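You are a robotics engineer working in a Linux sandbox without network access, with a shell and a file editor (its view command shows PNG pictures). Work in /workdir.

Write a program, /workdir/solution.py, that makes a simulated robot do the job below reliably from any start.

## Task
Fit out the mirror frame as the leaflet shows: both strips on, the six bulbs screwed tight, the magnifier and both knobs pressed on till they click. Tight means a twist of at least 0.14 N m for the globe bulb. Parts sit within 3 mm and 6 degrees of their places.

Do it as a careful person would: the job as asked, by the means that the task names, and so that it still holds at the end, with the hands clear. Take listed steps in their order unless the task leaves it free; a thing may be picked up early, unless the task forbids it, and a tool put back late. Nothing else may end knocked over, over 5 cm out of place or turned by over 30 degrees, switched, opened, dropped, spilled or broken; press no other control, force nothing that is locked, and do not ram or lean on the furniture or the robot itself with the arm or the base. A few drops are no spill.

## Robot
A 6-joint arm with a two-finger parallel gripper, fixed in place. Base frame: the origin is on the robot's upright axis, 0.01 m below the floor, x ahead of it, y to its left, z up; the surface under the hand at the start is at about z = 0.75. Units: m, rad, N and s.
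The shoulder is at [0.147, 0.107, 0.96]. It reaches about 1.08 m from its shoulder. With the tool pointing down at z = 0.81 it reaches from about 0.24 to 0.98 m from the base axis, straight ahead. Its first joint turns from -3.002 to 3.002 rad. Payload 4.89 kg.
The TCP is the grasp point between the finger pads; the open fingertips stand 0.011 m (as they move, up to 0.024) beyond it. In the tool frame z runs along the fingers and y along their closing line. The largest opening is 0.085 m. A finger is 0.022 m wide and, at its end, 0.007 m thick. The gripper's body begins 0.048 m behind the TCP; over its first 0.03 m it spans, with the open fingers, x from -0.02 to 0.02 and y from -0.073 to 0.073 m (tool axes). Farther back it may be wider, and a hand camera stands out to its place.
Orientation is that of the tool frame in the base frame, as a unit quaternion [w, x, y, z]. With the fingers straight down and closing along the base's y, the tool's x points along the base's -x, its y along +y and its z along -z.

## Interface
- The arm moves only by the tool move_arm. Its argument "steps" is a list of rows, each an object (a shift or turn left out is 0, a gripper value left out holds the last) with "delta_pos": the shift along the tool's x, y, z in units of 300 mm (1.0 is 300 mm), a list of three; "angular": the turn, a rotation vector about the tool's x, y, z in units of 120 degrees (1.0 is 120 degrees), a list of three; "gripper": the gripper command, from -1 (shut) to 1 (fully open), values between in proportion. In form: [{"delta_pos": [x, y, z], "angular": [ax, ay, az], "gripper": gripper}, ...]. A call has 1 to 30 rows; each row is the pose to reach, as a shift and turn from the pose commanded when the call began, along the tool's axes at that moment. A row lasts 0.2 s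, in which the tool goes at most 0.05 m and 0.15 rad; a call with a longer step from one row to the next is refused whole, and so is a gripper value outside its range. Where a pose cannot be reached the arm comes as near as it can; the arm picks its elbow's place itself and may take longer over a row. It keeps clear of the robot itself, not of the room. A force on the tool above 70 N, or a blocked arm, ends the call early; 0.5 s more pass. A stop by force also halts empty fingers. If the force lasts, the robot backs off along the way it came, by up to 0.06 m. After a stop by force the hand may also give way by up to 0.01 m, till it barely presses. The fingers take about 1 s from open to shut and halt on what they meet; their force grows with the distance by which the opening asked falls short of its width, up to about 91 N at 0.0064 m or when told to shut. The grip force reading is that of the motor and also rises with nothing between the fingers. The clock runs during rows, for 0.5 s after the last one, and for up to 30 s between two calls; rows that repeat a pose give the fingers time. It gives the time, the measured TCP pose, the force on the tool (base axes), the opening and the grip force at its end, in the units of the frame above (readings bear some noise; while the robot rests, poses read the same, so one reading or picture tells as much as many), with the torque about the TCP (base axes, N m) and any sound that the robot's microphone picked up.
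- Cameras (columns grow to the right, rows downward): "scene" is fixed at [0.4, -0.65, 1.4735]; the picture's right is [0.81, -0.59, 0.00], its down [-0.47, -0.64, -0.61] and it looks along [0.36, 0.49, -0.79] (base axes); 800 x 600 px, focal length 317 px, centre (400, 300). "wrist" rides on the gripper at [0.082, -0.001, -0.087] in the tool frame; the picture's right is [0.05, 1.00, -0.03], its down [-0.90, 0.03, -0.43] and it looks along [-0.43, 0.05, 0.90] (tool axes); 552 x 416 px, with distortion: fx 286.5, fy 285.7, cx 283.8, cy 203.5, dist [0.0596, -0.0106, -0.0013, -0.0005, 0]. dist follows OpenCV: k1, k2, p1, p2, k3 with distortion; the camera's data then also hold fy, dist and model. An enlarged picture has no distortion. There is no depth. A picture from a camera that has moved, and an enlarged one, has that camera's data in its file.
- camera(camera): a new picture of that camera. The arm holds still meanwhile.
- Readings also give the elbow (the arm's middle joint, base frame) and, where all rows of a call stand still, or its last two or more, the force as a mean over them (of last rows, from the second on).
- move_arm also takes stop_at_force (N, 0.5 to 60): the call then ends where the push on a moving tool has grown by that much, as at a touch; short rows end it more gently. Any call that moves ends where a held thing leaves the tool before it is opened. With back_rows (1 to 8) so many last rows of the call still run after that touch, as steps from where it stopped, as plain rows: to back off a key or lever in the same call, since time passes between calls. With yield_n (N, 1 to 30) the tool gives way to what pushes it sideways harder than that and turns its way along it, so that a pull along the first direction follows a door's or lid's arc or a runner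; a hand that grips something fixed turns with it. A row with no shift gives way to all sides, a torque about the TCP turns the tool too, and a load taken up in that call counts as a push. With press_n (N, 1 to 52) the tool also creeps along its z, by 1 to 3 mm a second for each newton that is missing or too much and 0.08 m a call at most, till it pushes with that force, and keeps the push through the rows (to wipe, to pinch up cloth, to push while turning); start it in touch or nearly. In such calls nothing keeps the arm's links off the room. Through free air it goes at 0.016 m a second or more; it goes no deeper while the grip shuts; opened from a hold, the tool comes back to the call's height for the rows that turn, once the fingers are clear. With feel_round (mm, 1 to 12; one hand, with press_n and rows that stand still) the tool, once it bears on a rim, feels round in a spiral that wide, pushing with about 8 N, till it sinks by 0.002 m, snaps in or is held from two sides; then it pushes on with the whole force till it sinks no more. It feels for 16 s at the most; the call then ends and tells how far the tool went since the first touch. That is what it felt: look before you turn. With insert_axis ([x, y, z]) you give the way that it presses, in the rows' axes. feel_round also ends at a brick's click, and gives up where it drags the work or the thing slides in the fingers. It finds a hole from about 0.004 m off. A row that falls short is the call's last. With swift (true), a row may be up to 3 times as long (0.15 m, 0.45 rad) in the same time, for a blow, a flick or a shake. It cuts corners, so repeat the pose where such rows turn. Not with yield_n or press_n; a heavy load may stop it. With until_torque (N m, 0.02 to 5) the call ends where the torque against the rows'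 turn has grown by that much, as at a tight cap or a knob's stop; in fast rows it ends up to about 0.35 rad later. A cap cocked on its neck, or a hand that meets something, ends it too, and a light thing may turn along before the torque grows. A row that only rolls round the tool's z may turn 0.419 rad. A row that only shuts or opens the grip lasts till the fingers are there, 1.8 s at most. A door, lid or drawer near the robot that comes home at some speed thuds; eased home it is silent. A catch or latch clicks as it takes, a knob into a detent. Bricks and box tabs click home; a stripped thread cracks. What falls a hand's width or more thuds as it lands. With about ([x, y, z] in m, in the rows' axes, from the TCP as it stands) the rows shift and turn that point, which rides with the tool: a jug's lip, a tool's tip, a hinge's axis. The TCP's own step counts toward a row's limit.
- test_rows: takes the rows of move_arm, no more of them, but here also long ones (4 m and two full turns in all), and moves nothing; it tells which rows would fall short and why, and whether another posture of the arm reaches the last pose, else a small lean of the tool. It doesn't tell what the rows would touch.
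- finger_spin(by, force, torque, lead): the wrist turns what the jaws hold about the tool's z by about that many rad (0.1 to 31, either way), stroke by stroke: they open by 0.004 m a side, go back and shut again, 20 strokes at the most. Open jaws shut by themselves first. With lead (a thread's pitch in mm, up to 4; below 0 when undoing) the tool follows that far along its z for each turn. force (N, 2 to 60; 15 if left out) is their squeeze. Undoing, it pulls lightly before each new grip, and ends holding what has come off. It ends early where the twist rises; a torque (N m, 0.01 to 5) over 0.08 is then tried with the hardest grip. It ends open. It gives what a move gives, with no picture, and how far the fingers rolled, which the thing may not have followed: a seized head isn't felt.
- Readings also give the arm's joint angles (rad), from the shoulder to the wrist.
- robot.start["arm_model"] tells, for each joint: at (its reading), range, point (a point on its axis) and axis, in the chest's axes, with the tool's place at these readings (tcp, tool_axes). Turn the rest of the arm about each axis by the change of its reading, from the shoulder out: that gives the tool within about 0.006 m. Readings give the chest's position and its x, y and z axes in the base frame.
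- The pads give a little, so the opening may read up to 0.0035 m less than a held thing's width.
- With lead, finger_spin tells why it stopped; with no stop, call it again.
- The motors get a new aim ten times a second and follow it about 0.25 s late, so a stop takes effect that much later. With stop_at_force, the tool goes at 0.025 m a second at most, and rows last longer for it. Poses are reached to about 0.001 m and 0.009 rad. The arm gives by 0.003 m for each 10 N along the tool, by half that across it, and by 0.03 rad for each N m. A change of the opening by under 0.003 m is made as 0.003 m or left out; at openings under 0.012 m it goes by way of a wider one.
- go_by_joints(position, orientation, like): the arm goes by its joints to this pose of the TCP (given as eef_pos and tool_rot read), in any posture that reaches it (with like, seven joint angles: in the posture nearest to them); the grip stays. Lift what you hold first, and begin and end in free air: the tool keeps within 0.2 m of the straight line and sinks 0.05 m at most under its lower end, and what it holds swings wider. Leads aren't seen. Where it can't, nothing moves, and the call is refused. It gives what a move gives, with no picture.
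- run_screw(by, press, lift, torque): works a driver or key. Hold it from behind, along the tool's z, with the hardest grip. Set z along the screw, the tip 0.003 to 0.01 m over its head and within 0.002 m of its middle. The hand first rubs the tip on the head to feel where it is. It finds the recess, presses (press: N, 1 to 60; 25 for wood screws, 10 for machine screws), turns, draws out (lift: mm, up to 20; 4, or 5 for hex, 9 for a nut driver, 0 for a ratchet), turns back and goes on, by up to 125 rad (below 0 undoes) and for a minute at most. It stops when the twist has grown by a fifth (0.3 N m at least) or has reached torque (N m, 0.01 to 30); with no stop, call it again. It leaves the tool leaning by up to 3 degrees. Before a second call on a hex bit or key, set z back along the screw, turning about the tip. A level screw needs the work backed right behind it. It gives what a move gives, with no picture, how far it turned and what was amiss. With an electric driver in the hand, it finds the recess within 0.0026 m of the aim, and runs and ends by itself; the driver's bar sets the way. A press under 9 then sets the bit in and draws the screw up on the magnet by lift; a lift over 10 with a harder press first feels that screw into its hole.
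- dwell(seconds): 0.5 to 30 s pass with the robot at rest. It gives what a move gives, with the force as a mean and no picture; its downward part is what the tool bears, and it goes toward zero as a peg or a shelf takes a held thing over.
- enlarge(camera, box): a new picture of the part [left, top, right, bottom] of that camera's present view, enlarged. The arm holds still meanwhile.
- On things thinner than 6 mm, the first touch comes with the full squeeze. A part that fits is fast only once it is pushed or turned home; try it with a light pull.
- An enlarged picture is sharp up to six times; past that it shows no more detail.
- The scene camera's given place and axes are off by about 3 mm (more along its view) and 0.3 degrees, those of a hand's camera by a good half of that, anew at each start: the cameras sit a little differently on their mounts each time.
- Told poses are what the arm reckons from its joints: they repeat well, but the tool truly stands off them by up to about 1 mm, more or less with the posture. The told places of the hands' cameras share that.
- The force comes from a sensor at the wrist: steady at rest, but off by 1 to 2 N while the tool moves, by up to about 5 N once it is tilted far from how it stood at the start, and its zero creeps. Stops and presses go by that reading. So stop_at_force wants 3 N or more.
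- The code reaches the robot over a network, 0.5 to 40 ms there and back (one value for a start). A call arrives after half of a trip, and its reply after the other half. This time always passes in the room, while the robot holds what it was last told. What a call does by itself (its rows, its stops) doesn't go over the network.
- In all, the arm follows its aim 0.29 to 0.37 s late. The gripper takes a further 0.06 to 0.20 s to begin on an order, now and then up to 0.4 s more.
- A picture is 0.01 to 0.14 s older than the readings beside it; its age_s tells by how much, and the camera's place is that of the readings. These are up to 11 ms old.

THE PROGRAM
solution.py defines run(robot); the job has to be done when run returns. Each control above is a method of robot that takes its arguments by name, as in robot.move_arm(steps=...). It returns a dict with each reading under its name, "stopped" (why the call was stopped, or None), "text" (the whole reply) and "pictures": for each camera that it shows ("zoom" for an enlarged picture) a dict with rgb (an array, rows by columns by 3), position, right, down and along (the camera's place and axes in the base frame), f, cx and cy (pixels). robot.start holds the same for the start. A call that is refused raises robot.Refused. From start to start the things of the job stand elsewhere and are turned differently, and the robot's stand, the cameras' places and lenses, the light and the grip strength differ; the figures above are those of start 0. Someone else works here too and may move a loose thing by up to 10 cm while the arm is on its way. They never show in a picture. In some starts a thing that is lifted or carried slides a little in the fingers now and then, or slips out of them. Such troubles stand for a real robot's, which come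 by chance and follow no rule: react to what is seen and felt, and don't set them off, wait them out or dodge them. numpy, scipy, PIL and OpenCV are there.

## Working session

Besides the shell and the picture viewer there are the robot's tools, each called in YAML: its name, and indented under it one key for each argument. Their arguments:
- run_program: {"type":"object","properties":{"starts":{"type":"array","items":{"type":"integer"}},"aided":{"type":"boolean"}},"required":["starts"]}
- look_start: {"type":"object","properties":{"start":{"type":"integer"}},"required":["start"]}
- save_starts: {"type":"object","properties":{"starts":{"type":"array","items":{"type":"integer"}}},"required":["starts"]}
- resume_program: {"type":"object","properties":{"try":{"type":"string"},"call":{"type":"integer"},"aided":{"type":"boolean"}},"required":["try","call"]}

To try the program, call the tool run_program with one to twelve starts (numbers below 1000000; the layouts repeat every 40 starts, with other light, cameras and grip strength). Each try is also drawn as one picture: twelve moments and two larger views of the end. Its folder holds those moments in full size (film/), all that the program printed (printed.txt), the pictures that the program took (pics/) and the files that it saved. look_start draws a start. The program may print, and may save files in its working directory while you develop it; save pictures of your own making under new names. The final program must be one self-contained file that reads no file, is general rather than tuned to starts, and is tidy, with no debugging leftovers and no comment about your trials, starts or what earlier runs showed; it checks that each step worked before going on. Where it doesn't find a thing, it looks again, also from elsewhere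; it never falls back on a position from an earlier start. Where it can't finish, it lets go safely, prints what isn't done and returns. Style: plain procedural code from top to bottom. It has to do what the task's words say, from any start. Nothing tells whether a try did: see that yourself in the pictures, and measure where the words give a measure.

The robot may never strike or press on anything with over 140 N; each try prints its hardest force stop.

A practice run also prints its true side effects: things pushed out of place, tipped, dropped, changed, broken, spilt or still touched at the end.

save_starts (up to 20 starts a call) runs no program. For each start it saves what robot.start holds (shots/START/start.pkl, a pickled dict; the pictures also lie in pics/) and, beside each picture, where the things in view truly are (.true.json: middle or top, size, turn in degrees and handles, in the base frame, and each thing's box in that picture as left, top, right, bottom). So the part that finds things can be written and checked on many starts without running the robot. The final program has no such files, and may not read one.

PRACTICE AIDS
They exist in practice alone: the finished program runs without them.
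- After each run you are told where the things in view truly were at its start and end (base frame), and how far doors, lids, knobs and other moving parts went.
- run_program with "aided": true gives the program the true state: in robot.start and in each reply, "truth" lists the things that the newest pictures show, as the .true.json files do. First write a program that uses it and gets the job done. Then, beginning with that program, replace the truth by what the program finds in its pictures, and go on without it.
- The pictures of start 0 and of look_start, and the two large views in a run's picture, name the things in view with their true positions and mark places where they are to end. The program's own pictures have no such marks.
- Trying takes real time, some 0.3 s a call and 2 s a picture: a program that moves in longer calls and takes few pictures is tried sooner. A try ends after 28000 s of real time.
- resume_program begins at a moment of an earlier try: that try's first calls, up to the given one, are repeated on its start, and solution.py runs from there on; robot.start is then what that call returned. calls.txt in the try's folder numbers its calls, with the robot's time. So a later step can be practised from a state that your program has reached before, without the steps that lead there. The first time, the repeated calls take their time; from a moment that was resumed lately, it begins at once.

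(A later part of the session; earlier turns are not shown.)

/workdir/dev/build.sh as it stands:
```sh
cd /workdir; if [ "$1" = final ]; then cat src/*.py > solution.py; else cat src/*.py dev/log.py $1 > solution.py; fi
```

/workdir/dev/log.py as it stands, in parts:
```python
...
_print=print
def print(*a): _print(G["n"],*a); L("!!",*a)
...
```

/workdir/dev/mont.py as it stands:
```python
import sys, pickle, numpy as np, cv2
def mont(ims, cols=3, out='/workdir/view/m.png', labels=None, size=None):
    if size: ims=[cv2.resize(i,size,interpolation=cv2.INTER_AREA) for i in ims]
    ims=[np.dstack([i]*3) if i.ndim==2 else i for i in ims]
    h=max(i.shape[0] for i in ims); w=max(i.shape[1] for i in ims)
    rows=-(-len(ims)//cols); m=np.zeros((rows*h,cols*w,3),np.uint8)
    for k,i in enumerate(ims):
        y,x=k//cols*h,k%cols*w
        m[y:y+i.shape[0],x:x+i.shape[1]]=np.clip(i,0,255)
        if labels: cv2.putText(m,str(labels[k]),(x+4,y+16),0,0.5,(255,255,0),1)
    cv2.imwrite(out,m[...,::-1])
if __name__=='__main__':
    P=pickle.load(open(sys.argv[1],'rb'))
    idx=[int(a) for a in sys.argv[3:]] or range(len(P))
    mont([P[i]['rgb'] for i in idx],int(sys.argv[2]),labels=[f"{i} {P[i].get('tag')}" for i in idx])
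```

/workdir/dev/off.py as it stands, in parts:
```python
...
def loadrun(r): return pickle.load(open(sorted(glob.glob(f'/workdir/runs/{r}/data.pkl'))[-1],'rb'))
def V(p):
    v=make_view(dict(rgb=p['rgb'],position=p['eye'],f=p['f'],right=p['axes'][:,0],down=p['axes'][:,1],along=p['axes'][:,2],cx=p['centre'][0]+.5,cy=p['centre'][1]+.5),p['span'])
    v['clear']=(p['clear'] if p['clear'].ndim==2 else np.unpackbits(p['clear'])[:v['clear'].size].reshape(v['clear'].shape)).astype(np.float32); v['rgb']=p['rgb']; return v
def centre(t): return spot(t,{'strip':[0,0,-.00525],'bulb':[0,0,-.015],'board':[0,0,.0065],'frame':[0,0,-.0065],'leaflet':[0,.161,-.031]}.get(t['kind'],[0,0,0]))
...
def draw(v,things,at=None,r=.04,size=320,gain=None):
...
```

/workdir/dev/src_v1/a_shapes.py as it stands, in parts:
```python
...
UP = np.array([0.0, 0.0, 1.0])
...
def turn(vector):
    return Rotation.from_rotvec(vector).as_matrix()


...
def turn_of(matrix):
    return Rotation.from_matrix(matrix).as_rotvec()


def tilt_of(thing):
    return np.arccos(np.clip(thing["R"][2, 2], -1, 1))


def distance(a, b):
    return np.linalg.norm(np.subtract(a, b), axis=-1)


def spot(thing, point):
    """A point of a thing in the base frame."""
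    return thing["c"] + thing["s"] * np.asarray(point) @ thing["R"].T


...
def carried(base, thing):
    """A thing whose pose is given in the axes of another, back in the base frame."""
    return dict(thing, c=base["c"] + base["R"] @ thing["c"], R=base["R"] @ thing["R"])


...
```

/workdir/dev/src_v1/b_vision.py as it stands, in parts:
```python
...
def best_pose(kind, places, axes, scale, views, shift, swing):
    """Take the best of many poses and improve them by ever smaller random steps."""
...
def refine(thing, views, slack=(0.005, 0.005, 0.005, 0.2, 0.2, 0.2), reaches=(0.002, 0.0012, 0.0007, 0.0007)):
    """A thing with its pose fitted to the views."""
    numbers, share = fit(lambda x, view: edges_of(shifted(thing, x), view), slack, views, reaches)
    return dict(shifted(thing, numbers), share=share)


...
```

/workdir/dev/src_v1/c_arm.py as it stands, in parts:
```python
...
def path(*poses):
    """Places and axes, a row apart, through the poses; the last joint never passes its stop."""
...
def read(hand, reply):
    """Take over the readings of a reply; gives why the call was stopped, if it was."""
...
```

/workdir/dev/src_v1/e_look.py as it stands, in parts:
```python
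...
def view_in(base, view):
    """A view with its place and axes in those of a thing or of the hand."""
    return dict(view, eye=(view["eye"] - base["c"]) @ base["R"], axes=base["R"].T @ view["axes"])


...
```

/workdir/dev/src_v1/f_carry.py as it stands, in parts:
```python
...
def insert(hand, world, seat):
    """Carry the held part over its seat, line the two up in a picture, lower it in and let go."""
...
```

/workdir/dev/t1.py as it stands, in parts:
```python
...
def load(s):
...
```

```bash
cd /workdir && grep -v stroke runs/014_start13/log.txt | sed -n '/^\[820/,/^\[884/p' | cut -c1-200; echo; for s in 0 7 13 15; do echo "== $s"; grep -v stroke runs/014_start$s/log.txt | grep -A9 "pick bu" | grep -E "touch left|inserted|inspect" | grep -B1 -A1 inserted | grep -v "^--" | sed -E 's/^\[[^]]*\] +//; s/inspect missing 0 frame d \[[^]]*\] [-0-9.]+ [0-9.]+//' | paste - - - | cut -c1-190; done
```

```text
[820 p166 1663s] inspect missing 0 frame d [0. 0. 0.] 0.0 0.92 bu(0.481,-0.045,0.7621 t70 0.88)[ 0.2 -0.2  0. ]
[820 p166 1663s] pick bu(0.481,-0.045,0.7621 t70 0.88) cost 9.9 slack 0.02 lean 38 slant 34 [ 0.  0. 11.]
[826 p167 1670s]   touch left [ 0.1  0.1 -0.1] F [0.2, 0.3, 0.1] 
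[828 p167 1674s]   picked w 0.2 F 27.0
[831 p168 1683s]   held d [-0.4  0.1  4.5] [-3.7  6.5 -0. ] 0.65
[832 p169 1684s]   frame d [-0.2  0.6  0. ] -1.0 0.84
[834 p169 1693s]   touch left [ 0.6 -0.9  4.7] F [1.9, -0.7, 0.5] STOP
[836 p169 1700s]   inserted lean 41
[844 p172 1707s] inspect missing 0 frame d [-0.1  0.2  0. ] 0.4 0.90
[844 p172 1707s] !! Setback: the bulb does not sit in its seat.
[852 p175 1713s] inspect missing 0 frame d [ 0.  -0.1 -0.1] 0.3 0.91
[859 p178 1719s] inspect missing 0 frame d [-0.2  0.2 -0.2] -0.1 0.88 bu(0.452,0.271,0.7814 t118 0.78)[-0.4  0.4 -1. ]
[859 p178 1719s] pick bu(0.452,0.271,0.7814 t118 0.78) cost 9.6 slack 0.02 lean 55 slant 63 [0.  0.  5.8]
[864 p179 1724s]   touch left [-0.2 -0.  -0.5] F [3.0, -2.4, -0.1] 
[866 p179 1731s]   picked w -0.8 F 21.0
[869 p180 1735s]   held d [0.4 0.1 0.2] [-0.2 -0.3 -0. ] 0.76
[870 p181 1736s]   frame d [-0.2  0.1  0.2] -0.9 0.74
[874 p181 1745s]   touch left [-0.4  0.3  4.6] F [-0.6, 0.2, 1.0] STOP
[876 p181 1747s]   inserted lean 63
[884 p184 1753s] inspect missing 0 frame d [-0.7 -0.2  0.1] 1.1 0.89 bu(0.382,0.307,0.8191 t0 0.84)[-0.6  0.  12. ]

== 0
touch left [-0.2  0.1  2. ] F [-0.9, 0.1, -0.2] STOP	inserted lean 11	 bu(0.663,0.281,0.8325 t0 0.81)[ 0.1 -0.3  8.5]
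touch left [0.1 0.2 2. ] F [-0.3, 0.9, 2.9] STOP	inserted lean 51	 bu(0.742,0.267,0.8328 t0 0.80)[-0.1 -0.6  8.6]
touch left [0.4 0.2 2.1] F [-0.5, 0.1, 2.6] STOP	inserted lean 40	 bu(0.822,0.253,0.8329 t0 0.78)[ 0.9 -1.   8.7]
touch left [-0.1  0.5  2.1] F [-0.7, 1.8, 4.9] STOP	inserted lean 69	 bu(0.702,0.023,0.8330 t0 0.83)[-0.  -0.4  9. ]
touch left [-0.   0.4  2.2] F [-0.4, 1.7, 5.0] STOP	inserted lean 69	
== 7
touch left [-0.1  0.   2.2] F [-0.5, -0.7, -0.4] STOP	inserted lean 35	 bu(0.434,0.323,0.8285 t0 0.73)[ 0.5 -0.1  9. ]
touch left [0.1 0.9 2.7] F [-3.5, -1.0, 6.7] 	inserted lean 51	 bu(0.587,0.320,0.8297 t0 0.79)[-0.3  0.1 10. ]
touch left [-0.3 -0.1  2.9] F [-0.4, 0.7, 2.6] STOP	inserted lean 51	 bu(0.428,0.087,0.8293 t0 0.77)[-0.5 -0.5  9.7]
touch left [ 0.  -0.1  2.9] F [0.4, 0.5, 3.8] STOP	inserted lean 52	 bu(0.505,0.086,0.8296 t0 0.79)[-0.3  0.8 10. ]
touch left [-0.4  0.2  3.3] F [0.5, 0.5, 3.8] STOP	inserted lean 57	 bu(0.581,0.085,0.8297 t0 0.77)[-0.6  0.1 10.2]
== 13
touch left [0.  0.4 4.1] F [0.2, 0.4, 0.2] STOP	inserted lean 11	 bu(0.638,0.376,0.8185 t0 0.78)[ 0.   0.  11.3]
touch left [-0.8 -0.2  4.3] F [0.3, 0.1, 1.9] STOP	inserted lean 46	 bu(0.633,0.293,0.8190 t0 0.83)[-0.4  0.1 11.9]
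touch left [-0.2 -0.1  5. ] F [0.5, -0.1, 2.5] STOP	inserted lean 52	 bu(0.628,0.211,0.8189 t0 0.84)[ 0.1 -0.2 11.8]
touch left [-0.1  0.1  4.3] F [0.9, 0.6, 0.8] STOP	inserted lean 34	 bu(0.387,0.389,0.8188 t0 0.76)[ 0.7  0.7 11.6]
touch left [ 0.6 -0.9  4.7] F [1.9, -0.7, 0.5] STOP	inserted lean 41	
touch left [-0.4  0.3  4.6] F [-0.6, 0.2, 1.0] STOP	inserted lean 63	 bu(0.382,0.307,0.8191 t0 0.84)[-0.6  0.  12. ]
touch left [-0.2 -0.1  4.8] F [2.5, -3.1, -0.2] STOP	inserted lean 51	 bu(0.376,0.225,0.8195 t0 0.83)[-0.4 -0.1 12.4]
== 15
touch left [-0.2  0.6  3.3] F [0.6, 0.4, -0.1] STOP	inserted lean 11	 bu(0.654,0.325,0.8245 t0 0.81)[-0.   0.5  8.9]
touch left [-0.   0.   3.7] F [0.7, 1.1, -0.1] STOP	inserted lean 12	 bu(0.730,0.322,0.8252 t0 0.81)[-0.1 -0.2  9.8]
touch left [-0.5  0.4  3.3] F [1.4, 0.9, 0.1] STOP	inserted lean 34	 bu(0.805,0.318,0.8257 t0 0.78)[-1.   0.  10.3]
touch left [0.1 0.1 3.4] F [3.5, 2.5, 1.4] STOP	inserted lean 51	 bu(0.643,0.091,0.8253 t0 0.81)[-0.1 -0.1  9.8]
touch left [0.1 0.2 3.5] F [2.8, 0.7, 0.6] STOP	inserted lean 63	 bu(0.719,0.088,0.8257 t0 0.82)[-0.3 -0.  10.2]
touch left [ 0.1 -0.   3.6] F [2.2, 1.1, 0.4] STOP	inserted lean 29	 bu(0.795,0.085,0.8257 t0 0.79)[-0.2  0.  10.2]
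```

```bash
cd /workdir && export OMP_NUM_THREADS=1 OPENBLAS_NUM_THREADS=1; grep -h "held d" runs/014_start*/log.txt | awk '{print}' | sed -E 's/^\[[^]]*\] +//' | python3 -c "
import sys,re
for l in sys.stdin:
    v=[float(x) for x in re.findall(r'-?\d+\.?\d*',l)]
    if max(map(abs,v[:3]))>1.5 or max(map(abs,v[3:6]))>2.5: print(l.strip())
"; python3 - <<'E'
exec(open('dev/off.py').read())
d=loadrun('014_start13')
for i in (166,167,168,169):
    p=d['pics'][i]; h=p['hand']
    print(i,p['call'],h['c'],h['width'])
    for q in p['truth']:
        if q['name']=='globe bulb' and distance(q['centre'],h['c'])<.09: print('  ',{k:v for k,v in q.items() if k!='box'})
    if h['held']:
        e=carried(h,h['held']); print('   exp',centre(e),np.degrees(tilt_of(e)))
p=d['pics'][167]; v=V(p); h=p['hand']
e=carried(h,h['held']); e2=carried(h,d['pics'][168]['hand']['held'])
mont([draw(v,[e],at=spot(e,-.015*UP),r=.055,size=500),draw(v,[e2],at=spot(e,-.015*UP),r=.055,size=500)],2)
E
```

```text
held d [-0.8 -0.2  1.1] [-0.3 -3.8  0. ] 0.70
held d [-0.4  0.1  4.5] [-3.7  6.5 -0. ] 0.65
held d [-1.9 -0.3  5.6] [ 0.3 -1.9  0. ] 0.54
166 823 [ 0.452 -0.068  0.831] 0.0852
167 831 [0.385 0.298 0.86 ] 0.0473
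   {'name': 'globe bulb', 'centre': [0.384, 0.305, 0.83], 'size': [0.047, 0.047, 0.079], 'yaw': -107.0, 'tilt': 4, 'foot_top_z': [0.789, 0.872]}
   exp [0.383 0.307 0.834] 0.09780388278317034
168 832 [0.385 0.298 0.86 ] 0.0473
   {'name': 'globe bulb', 'centre': [0.384, 0.305, 0.83], 'size': [0.047, 0.047, 0.079], 'yaw': -107.0, 'tilt': 4, 'foot_top_z': [0.789, 0.872]}
   exp [0.383 0.308 0.83 ] 7.365317760207654
169 840 [0.435 0.219 1.026] 0.0852
```

View /workdir/view/m.png

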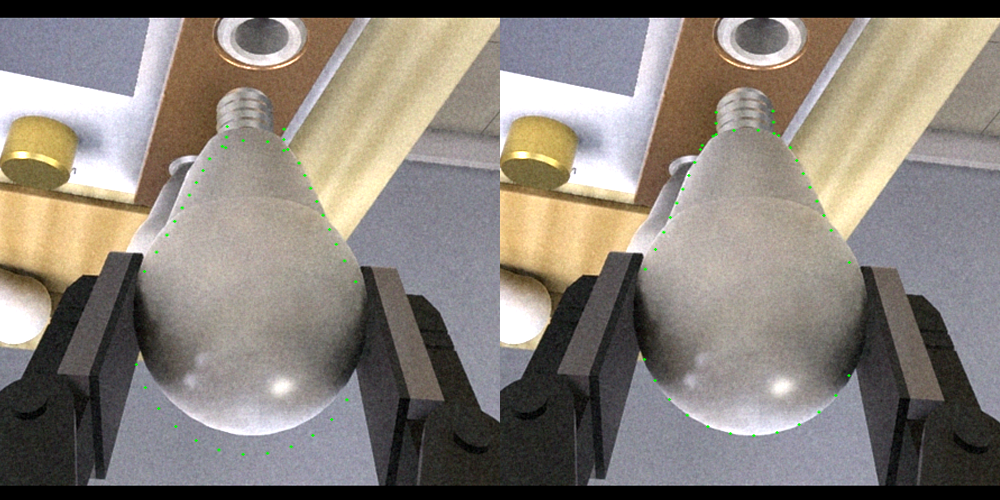

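```bash
cd /workdir && cat > dev/x1.py <<'E'


def run(robot):
    def look(n):
        r=robot.enlarge(camera="wrist",box=[110,20,460,284])
        cv2.imwrite(f"w{n}.png",r["pictures"]["zoom"]["rgb"][...,::-1])
        for q in r["truth"]:
            if q["name"]=="globe bulb" and distance(q["centre"],[.381,.306,.8])<.06: _print(n,q["centre"],q["tilt"],q["yaw"],q["foot_top_z"])
    _print(robot.start["eef_pos"],robot.start["ft_force"],robot.start["gripper_width"])
    look(0)
    robot.move_arm(steps=[{"gripper":2*.051/.085-1}]); look(1)
    robot.move_arm(steps=[{"gripper":2*.058/.085-1}]); look(2)
E
sh dev/build.sh dev/x1.py; sed -n 828,838p runs/014_start13/calls.txt
```

```text
828 1266.4 s move_arm
829 1270.7 s move_arm
830 1274.7 s move_arm
831 1274.8 s enlarge
832 1274.9 s enlarge
833 1276.4 s move_arm
834 1279.8 s move_arm
835 1281.1 s move_arm
836 1283.0 s move_arm
837 1284.2 s move_arm
838 1287.1 s move_arm
```

resume_program:
  try: "014_start13"
  call: 834
  aided: true

```text
start 13: the program ran to its end; ended at 1282 s after 5 calls; force stops 0; side effects: none; picture: runs/015_start13/film.png
truly, at the start (base frame, m): mirror frame middle [0.508, 0.301, 0.751], turned 177.0 degrees; socket strip middle [0.438, 0.517, 0.744], turned -110.0 degrees; socket strip middle [0.478, 0.061, 0.744], turned 113.0 degrees; globe bulb middle [0.364, 0.649, 0.756], turned 166.0 degrees; globe bulb middle [0.497, 0.63, 0.756], turned 36.0 degrees; globe bulb middle [0.574, 0.57, 0.757], turned -93.0 degrees; dimmer knob middle [0.603, 0.732, 0.745], turned 131.0 degrees; globe bulb middle [0.491, -0.033, 0.756], turned 13.0 degrees; globe bulb middle [0.719, -0.065, 0.751], turned 47.0 degrees; globe bulb middle [0.614, -0.052, 0.78],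 turned -155.0 degrees; dimmer knob middle [0.625, 0.041, 0.747], turned 94.0 degrees; magnifier middle [0.555, -0.013, 0.747], turned 161.0 degrees; bulb board middle [0.512, -0.004, 0.745], turned -73.0 degrees; mirror leaflet middle [0.864, 0.283, 0.865], turned -82.0 degrees
truly, at the end (base frame, m): mirror frame middle [0.508, 0.3, 0.751], turned 176.0 degrees; socket strip middle [0.383, 0.307, 0.765], turned -3.0 degrees; socket strip middle [0.634, 0.292, 0.765], turned 177.0 degrees; globe bulb middle [0.387, 0.389, 0.793], turned 9.0 degrees; globe bulb middle [0.497, 0.63, 0.756], turned 36.0 degrees; globe bulb middle [0.634, 0.292, 0.793], turned 144.0 degrees; dimmer knob middle [0.451, 0.396, 0.768], turned -6.0 degrees; globe bulb middle [0.533, 0.136, 0.75], turned 120.0 degrees; globe bulb middle [0.629, 0.21, 0.793], turned -18.0 degrees; globe bulb middle [0.639, 0.374, 0.793], turned 111.0 degrees; dimmer knob middle [0.576, 0.388, 0.768], turned 81.0 degrees; magnifier middle [0.514, 0.392, 0.762], turned -145.0 degrees; bulb board middle [0.508, -0.001, 0.745], turned -73.0 degrees; bulb board middle [0.487, 0.607, 0.745], turned -93.0 degrees
[0.3862, 0.2939, 0.8318] [1.9, -0.7, 0.5] 0.0473
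0 [0.383, 0.303, 0.803] 8 -107.0 [0.76, 0.846]
```

```bash
cd /workdir && python3 - <<'E'
import cv2,sys; sys.path.insert(0,'dev')
from mont import mont
mont([cv2.resize(cv2.imread(f'runs/015_start13/w{i}.png')[...,::-1],(500,377)) for i in range(3)],3)
E
```

```text
(no output)
```

View /workdir/view/m.png

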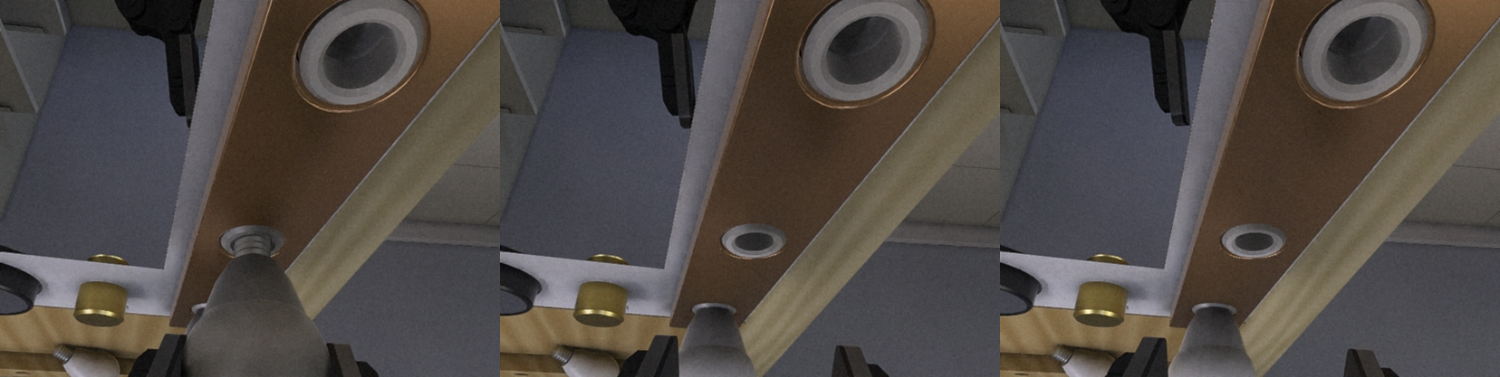

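```bash
cd /workdir && export OMP_NUM_THREADS=1 OPENBLAS_NUM_THREADS=1
python3 - <<'E'
exec(open('dev/off.py').read())
H=[]
for s in (0,7,13,15):
    d=loadrun(f'014_start{s}')
    for e in d['ev']:
        if e[0]=='check_held': H.append((s,e[1],d['pics'][e[1]]))
pickle.dump(H,open('dev/held.pkl','wb')); print(len(H))
E
cat > dev/h1.py <<'E'
exec(open('dev/off.py').read())
np.set_printoptions(precision=1)
H=pickle.load(open('dev/held.pkl','rb'))
R={}
for s,i,p in H:
    h=p['hand']; held=h['held']; kind=held['kind']; e=carried(h,held); row=[]
    for mask in (1,0):
        v=V(p)
        if not mask: v['clear'][3:-3,3:-3]=1
        views=[view_in(e,v)]; random=np.random.default_rng(0)
        swing = np.array([0.06 if kind == "bulb" else 0.01, 0.06, 0.01 if kind == "strip" else 1e-5])
        slid = best_pose(kind, random.normal(size=(3000, 3)) * [0.005, 0.0003, 0.005], turn(random.normal(size=(3000, 3)) * swing * [1, 3, 1]), held["s"], views, [0.002, 0.0002, 0.002], swing)
        slid=refine(slid, views, [0.004, 0.0005, 0.004, *(swing )], (0.0015, 0.001, 0.0006, 0.0006,.0004,.0004))
        same=refine(dict(held, c=0 * UP, R=np.eye(3)), views, [0.004, 0.0005, 0.004, *(swing )], (0.0015, 0.001, 0.0006, 0.0006,.0004,.0004))
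        row.append([[*(t['c']*1000),*np.degrees(turn_of(t['R']))[:2],t['share']*100] for t in (same,slid)])
    R.setdefault(kind,[]).append(row)
    if abs(np.array(row)[...,:5]).max()>5: print(s,i,kind,*np.array(row).reshape(4,6))
for k,r in R.items():
    r=np.array(r); print(k,len(r))
    for m in (0,1):
        for j in (0,1): print('  ',['mask','nomask'][m],['same','slid'][j],np.median(r[:,m,j],0),np.percentile(abs(r[:,m,j]),80,axis=0))
E
python3 dev/h1.py
```

```text
55
0 142 bulb [ 0.2 -0.1 -0.3 -0.7 -1.  64.5] [ 0.8 -0.2 -0.1 -0.4 -4.5 73.4] [ 0.2 -0.1 -0.3 -0.6 -1.  65.5] [ 0.9 -0.2 -0.  -0.1 -8.4 70.3]
0 146 bulb [-0.5  0.2 -0.4  0.4 -1.3 74.3] [-0.6  0.2 -0.5  0.3 -6.  71.4] [-0.5  0.2 -0.4  0.4 -1.3 76.4] [-0.7  0.2 -0.5  0.3 -6.1 74.4]
0 148 bulb [-0.3  0.   0.4 -0.1 -1.  71.7] [-0.3 -0.1  0.4  0.1 -4.6 69.3] [-0.3  0.   0.3 -0.1 -1.  74.2] [-0.5  0.   0.3 -0.2 -7.  70.3]
0 150 bulb [-0.1 -0.2 -0.5 -0.4 -1.5 71.6] [-1.7 -0.5 -1.1 -0.  -9.1 70.7] [-0.1 -0.2 -0.5 -0.2 -1.5 73.8] [-0.1 -0.5 -0.5  0.2 -4.7 74.2]
0 152 bulb [-0.6 -0.   0.1  0.1 -1.1 73.4] [-0.6 -0.1  0.1  0.3 -4.3 71.2] [-0.5 -0.1  0.1  0.1 -1.1 75.6] [ -2.3  -0.3  -0.5   0.1 -14.   52.8]
0 154 bulb [ 0.1  0.2  0.2  0.5 -1.2 72.2] [ 0.3  0.4  0.3  0.3 -2.6 73.1] [ 0.2  0.2  0.2  0.4 -1.2 75.2] [-0.1  0.3  0.1  0.6 -7.4 69.9]
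0 163 bulb [ 0.4 -0.1 -0.3  0.2 -0.  68.2] [ 0.4 -0.2 -0.4  0.6 -9.  67.1] [ 0.6 -0.  -0.3  0.2 -0.3 69.8] [ 0.7 -0.1 -0.2  0.4 -6.5 70.1]
0 172 bulb [-0.3 -0.2 -0.3 -0.1 -0.  71.8] [ 1.  -0.1  0.3  0.  -8.5 62.9] [-0.1 -0.1 -0.3 -0.2 -0.2 72.1] [-0.2 -0.2 -0.3  0.1 -9.8 67.8]
0 174 bulb [ 0.3 -0.3  0.2 -0.  -0.2 73.2] [ 1.3 -0.2  0.7  0.2 -9.4 60.7] [ 0.3 -0.2  0.2 -0.  -0.2 74.1] [  0.3  -0.3   0.2   0.2 -10.8  67.5]
7 125 bulb [ 1.6 -0.1 -0.4 -0.3 -0.  67.2] [ 4.3 -0.2 -0.5 -0.5  7.1 67.1] [ 1.9 -0.  -0.5 -0.3  0.3 68.8] [ -8.8  -0.3  -1.   -0.9 -21.1  39.5]
7 136 bulb [-1.9  0.3  0.7 -0.4  0.5 57.8] [ 2.2  0.1 -0.3 -0.1  7.5 52.5] [-1.8  0.3  0.7 -0.4  0.6 61. ] [-0.1  0.6  0.6 -0.7  5.2 65.1]
7 138 bulb [-0.5  0.1  0.4 -0.2  0.1 59.7] [ 1.2  0.3  0.9 -0.6  6.6 65.6] [-1.2  0.3  1.  -0.5  0.6 67.5] [-1.9  0.3  1.  -0.6 -1.3 67. ]
7 147 bulb [-0.9  0.1  0.   0.3 -0.8 58.3] [ 0.1  0.2  0.3  0.3 -7.5 66.9] [ 1.2  0.   0.6  0.2 -0.  67.9] [ 0.4  0.1  0.4  0.4 -6.7 66.8]
7 177 bulb [ 0.4 -0.2 -0.1  0.4 -0.8 72.9] [-1.1 -0.4 -0.6  0.7 -6.4 69.7] [ 0.6 -0.2 -0.1  0.4 -0.6 75. ] [ 0.5 -0.3 -0.1  0.3 -7.3 68.3]
13 110 knob [-0.3 -0.1 -0.1 -0.1  0.  85.1] [-5.   0.6 -7.3 -1.  13.7 67.4] [-0.3 -0.1 -0.1 -0.1  0.1 85.7] [-5.   0.5 -7.1 -2.2 14.6 65.8]
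13 143 bulb [ 1.6  0.1 -0.7  0.2 -0.2 66.7] [ 1.3 -0.2 -1.5  0.7 -6.8 62.4] [ 1.6  0.1 -0.7  0.2 -0.2 69.6] [ 1.7  0.3 -1.7 -0.1 -6.9 62.7]
13 155 bulb [ 1.4 -0.  -0.1 -0.1  0.6 69. ] [ 4.6  0.2 -0.4 -0.3  7.6 74.4] [ 2.   0.2 -0.6 -0.4  0.5 73.6] [ 4.6  0.2 -0.3 -0.4  8.8 70.2]
13 167 bulb [-0.7  0.1  0.1  0.9 -0.1 35.2] [ 2.   0.2 -3.4 -3.7  5.8 65.8] [-0.4  0.1 -0.   0.8  0.1 41.7] [ 0.1  0.2 -3.2 -3.7  3.1 69.9]
13 179 bulb [ 0.   0.1 -0.4 -0.2 -0.7 76.4] [ 0.4  0.1 -0.2 -0.2 -5.5 72.4] [-0.1  0.  -0.5 -0.1 -0.5 79.7] [ 0.3  0.1 -0.2 -0.1 -6.1 75.7]
15 145 bulb [ 0.5 -0.4  0.2 -0.3 -0.3 69.1] [ 2.4 -0.5  0.1  0.1  5.9 75.6] [ 0.3 -0.4  0.2 -0.2 -0.5 72. ] [ 0.1 -0.5  0.2 -0.1 -1.  72. ]
15 154 bulb [ 0.9  0.  -0.9  0.1 -0.5 67.3] [-0.5  0.2 -1.6 -0.5 -7.1 66. ] [ 1.2  0.1 -1.  -0.1 -0.7 72.3] [ 0.3  0.5 -2.  -0.8 -8.1 66.9]
15 163 bulb [-0.4 -0.1 -0.4  0.3 -0.  73.6] [-0.  -0.2 -0.3  0.5 -4.2 72.2] [-0.2 -0.1 -0.4  0.3 -0.7 77.5] [-1.2 -0.  -0.8  0.2 -8.3 73.1]
strip 9
   mask same [ 0.  -0.1 -0.1  0.  -0.6 78.7] [ 0.3  0.2  0.3  0.   0.6 81.1]
   mask slid [ 0.1 -0.1 -0.1 -0.6 -0.5 79. ] [ 0.5  0.3  0.4  0.9  0.8 81.6]
   nomask same [ 0.  -0.1 -0.1 -0.  -0.6 79. ] [ 0.3  0.2  0.3  0.   0.6 81.8]
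   nomask slid [ 0.2 -0.  -0.2 -0.5 -0.6 78.7] [ 0.5  0.3  0.4  0.9  0.7 82. ]
magnifier 4
   mask same [ 0.4 -0.1 -0.5 -0.  -0.1 79.9] [ 0.7  0.2  0.7  0.1  1.6 82.7]
   mask slid [ 0.5 -0.3 -0.6  0.1 -0.3 78. ] [ 0.8  0.3  0.9  0.7  1.1 82.7]
   nomask same [ 0.4 -0.1 -0.4 -0.  -0.1 78.8] [ 0.6  0.2  0.7  0.1  1.6 82.9]
   nomask slid [ 0.5 -0.1 -0.7 -0.  -0.3 76.6] [ 0.8  0.3  0.9  0.6  1.9 81.3]
knob 8
   mask same [ 0.1 -0.1 -0.1  0.   0.2 82.2] [ 0.4  0.3  0.3  0.1  1.1 83.4]
   mask slid [ 0.3 -0.1 -0.2  0.3  0.5 82. ] [ 0.7  0.5  0.7  1.   1.3 82.2]
   nomask same [ 0.2 -0.1 -0.1  0.   0.2 80. ] [ 0.4  0.3  0.4  0.1  1.1 84.7]
   nomask slid [ 0.3 -0.1 -0.3 -0.4  0.5 78.9] [ 0.7  0.4  0.8  0.9  1.2 83.1]
bulb 34
   mask same [ 0.2 -0.  -0.2 -0.  -0.6 69.4] [ 0.9  0.2  0.5  0.4  1.1 73.3]
   mask slid [ 0.5 -0.1 -0.3  0.  -2.8 69.5] [ 1.8  0.3  0.9  0.6  7.2 73.2]
   nomask same [ 0.3  0.  -0.3 -0.1 -0.6 73. ] [ 1.2  0.2  0.6  0.5  1.  75.4]
   nomask slid [ 0.3  0.  -0.3 -0.1 -3.9 70.1] [ 1.5  0.3  1.   0.8  8.1 73.5]
```

```bash
cd /workdir && grep -B4 -A6 "held d \[-1.9" runs/014_start*/log.txt | cut -c1-200; grep -h "held d" runs/014_start13/log.txt | wc -l
```

```text
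runs/014_start7/log.txt-[408 p133 726s] inspect missing 0 frame d [0. 0. 0.] 0.0 0.91 bu(0.582,0.527,0.7773 t70 0.86)[-0.  -0.2  0.4]
runs/014_start7/log.txt-[408 p133 727s] pick bu(0.582,0.527,0.7773 t70 0.86) cost 1.5 slack 0.02 lean 35 slant 34 [-0.   0.   7.2]
runs/014_start7/log.txt-[413 p134 733s]   touch left [-0.6  0.1 -0.3] F [0.3, 0.8, 2.6] 
runs/014_start7/log.txt-[415 p134 736s]   picked w -2.2 F 18.9
runs/014_start7/log.txt:[417 p135 740s]   held d [-1.9 -0.3  5.6] [ 0.3 -1.9  0. ] 0.54
runs/014_start7/log.txt-[418 p136 740s]   frame d [ 0.   0.3 -0. ] 0.8 0.86
runs/014_start7/log.txt-[422 p136 750s]   touch left [ 1.6 -0.6  5.8] F [2.6, -1.0, -0.3] STOP
runs/014_start7/log.txt-[424 p137 753s]   held d [0.3 0.1 0. ] [-0.2  0.4  0. ] 0.55
runs/014_start7/log.txt-[425 p138 753s]   frame d [ 0.1  0.1 -0.1] 0.9 0.84
runs/014_start7/log.txt-[429 p138 763s]   touch left [1.  0.1 6.1] F [0.1, -0.8, -0.3] STOP
runs/014_start7/log.txt-[431 p139 766s]   held d [-0.   0.  -0.4] [-0.2  0.3  0. ] 0.58
12
```

```bash
cd /workdir && export OMP_NUM_THREADS=1 OPENBLAS_NUM_THREADS=1; sed -n '/^\[431/,/^\[453/p' runs/014_start7/log.txt | cut -c1-160; python3 - <<'E'
exec(open('dev/off.py').read())
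d=loadrun('014_start7'); ims=[]
for i in (133,134,135,136,138,140):
    p=d['pics'][i]; h=p['hand']
    print(i,p['call'],h['c'],h['width'])
    for q in p['truth']:
        if q['name']=='globe bulb' and distance(q['centre'],h['c'])<.11: print('  ',{k:v for k,v in q.items() if k in('centre','tilt','yaw')})
    if h['held']:
        e=carried(h,h['held']); print('   exp',centre(e),np.degrees(tilt_of(e)),h['R'][:,2])
for i in (134,136,138):
    p=d['pics'][i]; v=V(p); h=p['hand']; v['clear'][3:-3,3:-3]=1
    e=carried(h,h['held']); ims.append(draw(v,[e],at=spot(e,-.015*UP),r=.05,size=450))
mont(ims,3)
E
```

```text
[431 p139 766s]   held d [-0.   0.  -0.4] [-0.2  0.3  0. ] 0.58
[432 p140 766s]   frame d [ 0.1 -0.  -0.1] 1.5 0.85
[436 p140 775s]   touch left [ 0.4 -0.1  2.3] F [0.4, -0.1, -0.1] STOP
[438 p140 777s]   inserted lean 33
[445 p143 784s] inspect missing 0 frame d [-0.4 -0.1 -0. ] 2.4 0.89 bu(0.510,0.322,0.8289 t0 0.74)[-0.7 -0.1  9.3]
[450 p143 789s]   touch left [-0.1  0.2  0.1] F [0.7, 0.0, 0.1] 
[453 p143 807s]   stroke to 5.61 z 0.8329 grip 19.6 F [0.6, 0.2, 0.7] 2
133 410 [0.603 0.501 0.844] 0.0853
   {'centre': [0.573, 0.537, 0.772], 'yaw': 169.0, 'tilt': 71}
134 417 [0.506 0.323 0.867] 0.0425
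   {'centre': [0.434, 0.323, 0.806], 'yaw': 153.0, 'tilt': 0}
   {'centre': [0.512, 0.32, 0.844], 'yaw': 179.0, 'tilt': 1}
   exp [0.51  0.322 0.847] 0.2368789188029916 [ 0.541 -0.155 -0.826]
135 418 [0.506 0.323 0.867] 0.0425
   {'centre': [0.434, 0.323, 0.806], 'yaw': 153.0, 'tilt': 0}
   {'centre': [0.512, 0.32, 0.844], 'yaw': 179.0, 'tilt': 1}
   exp [0.515 0.32  0.843] 1.9281833026707749 [ 0.541 -0.155 -0.826]
136 424 [0.502 0.325 0.862] 0.0425
   {'centre': [0.434, 0.323, 0.806], 'yaw': 153.0, 'tilt': 0}
   {'centre': [0.507, 0.322, 0.838], 'yaw': 179.0, 'tilt': 2}
   exp [0.509 0.322 0.838] 0.850293640668052 [ 0.502 -0.152 -0.852]
138 431 [0.502 0.324 0.861] 0.0425
   {'centre': [0.434, 0.323, 0.806], 'yaw': 153.0, 'tilt': 0}
   {'centre': [0.507, 0.322, 0.838], 'yaw': 179.0, 'tilt': 1}
   exp [0.51  0.322 0.837] 0.5972640681838733 [ 0.512 -0.156 -0.845]
140 441 [0.555 0.235 1.043] 0.0853
```

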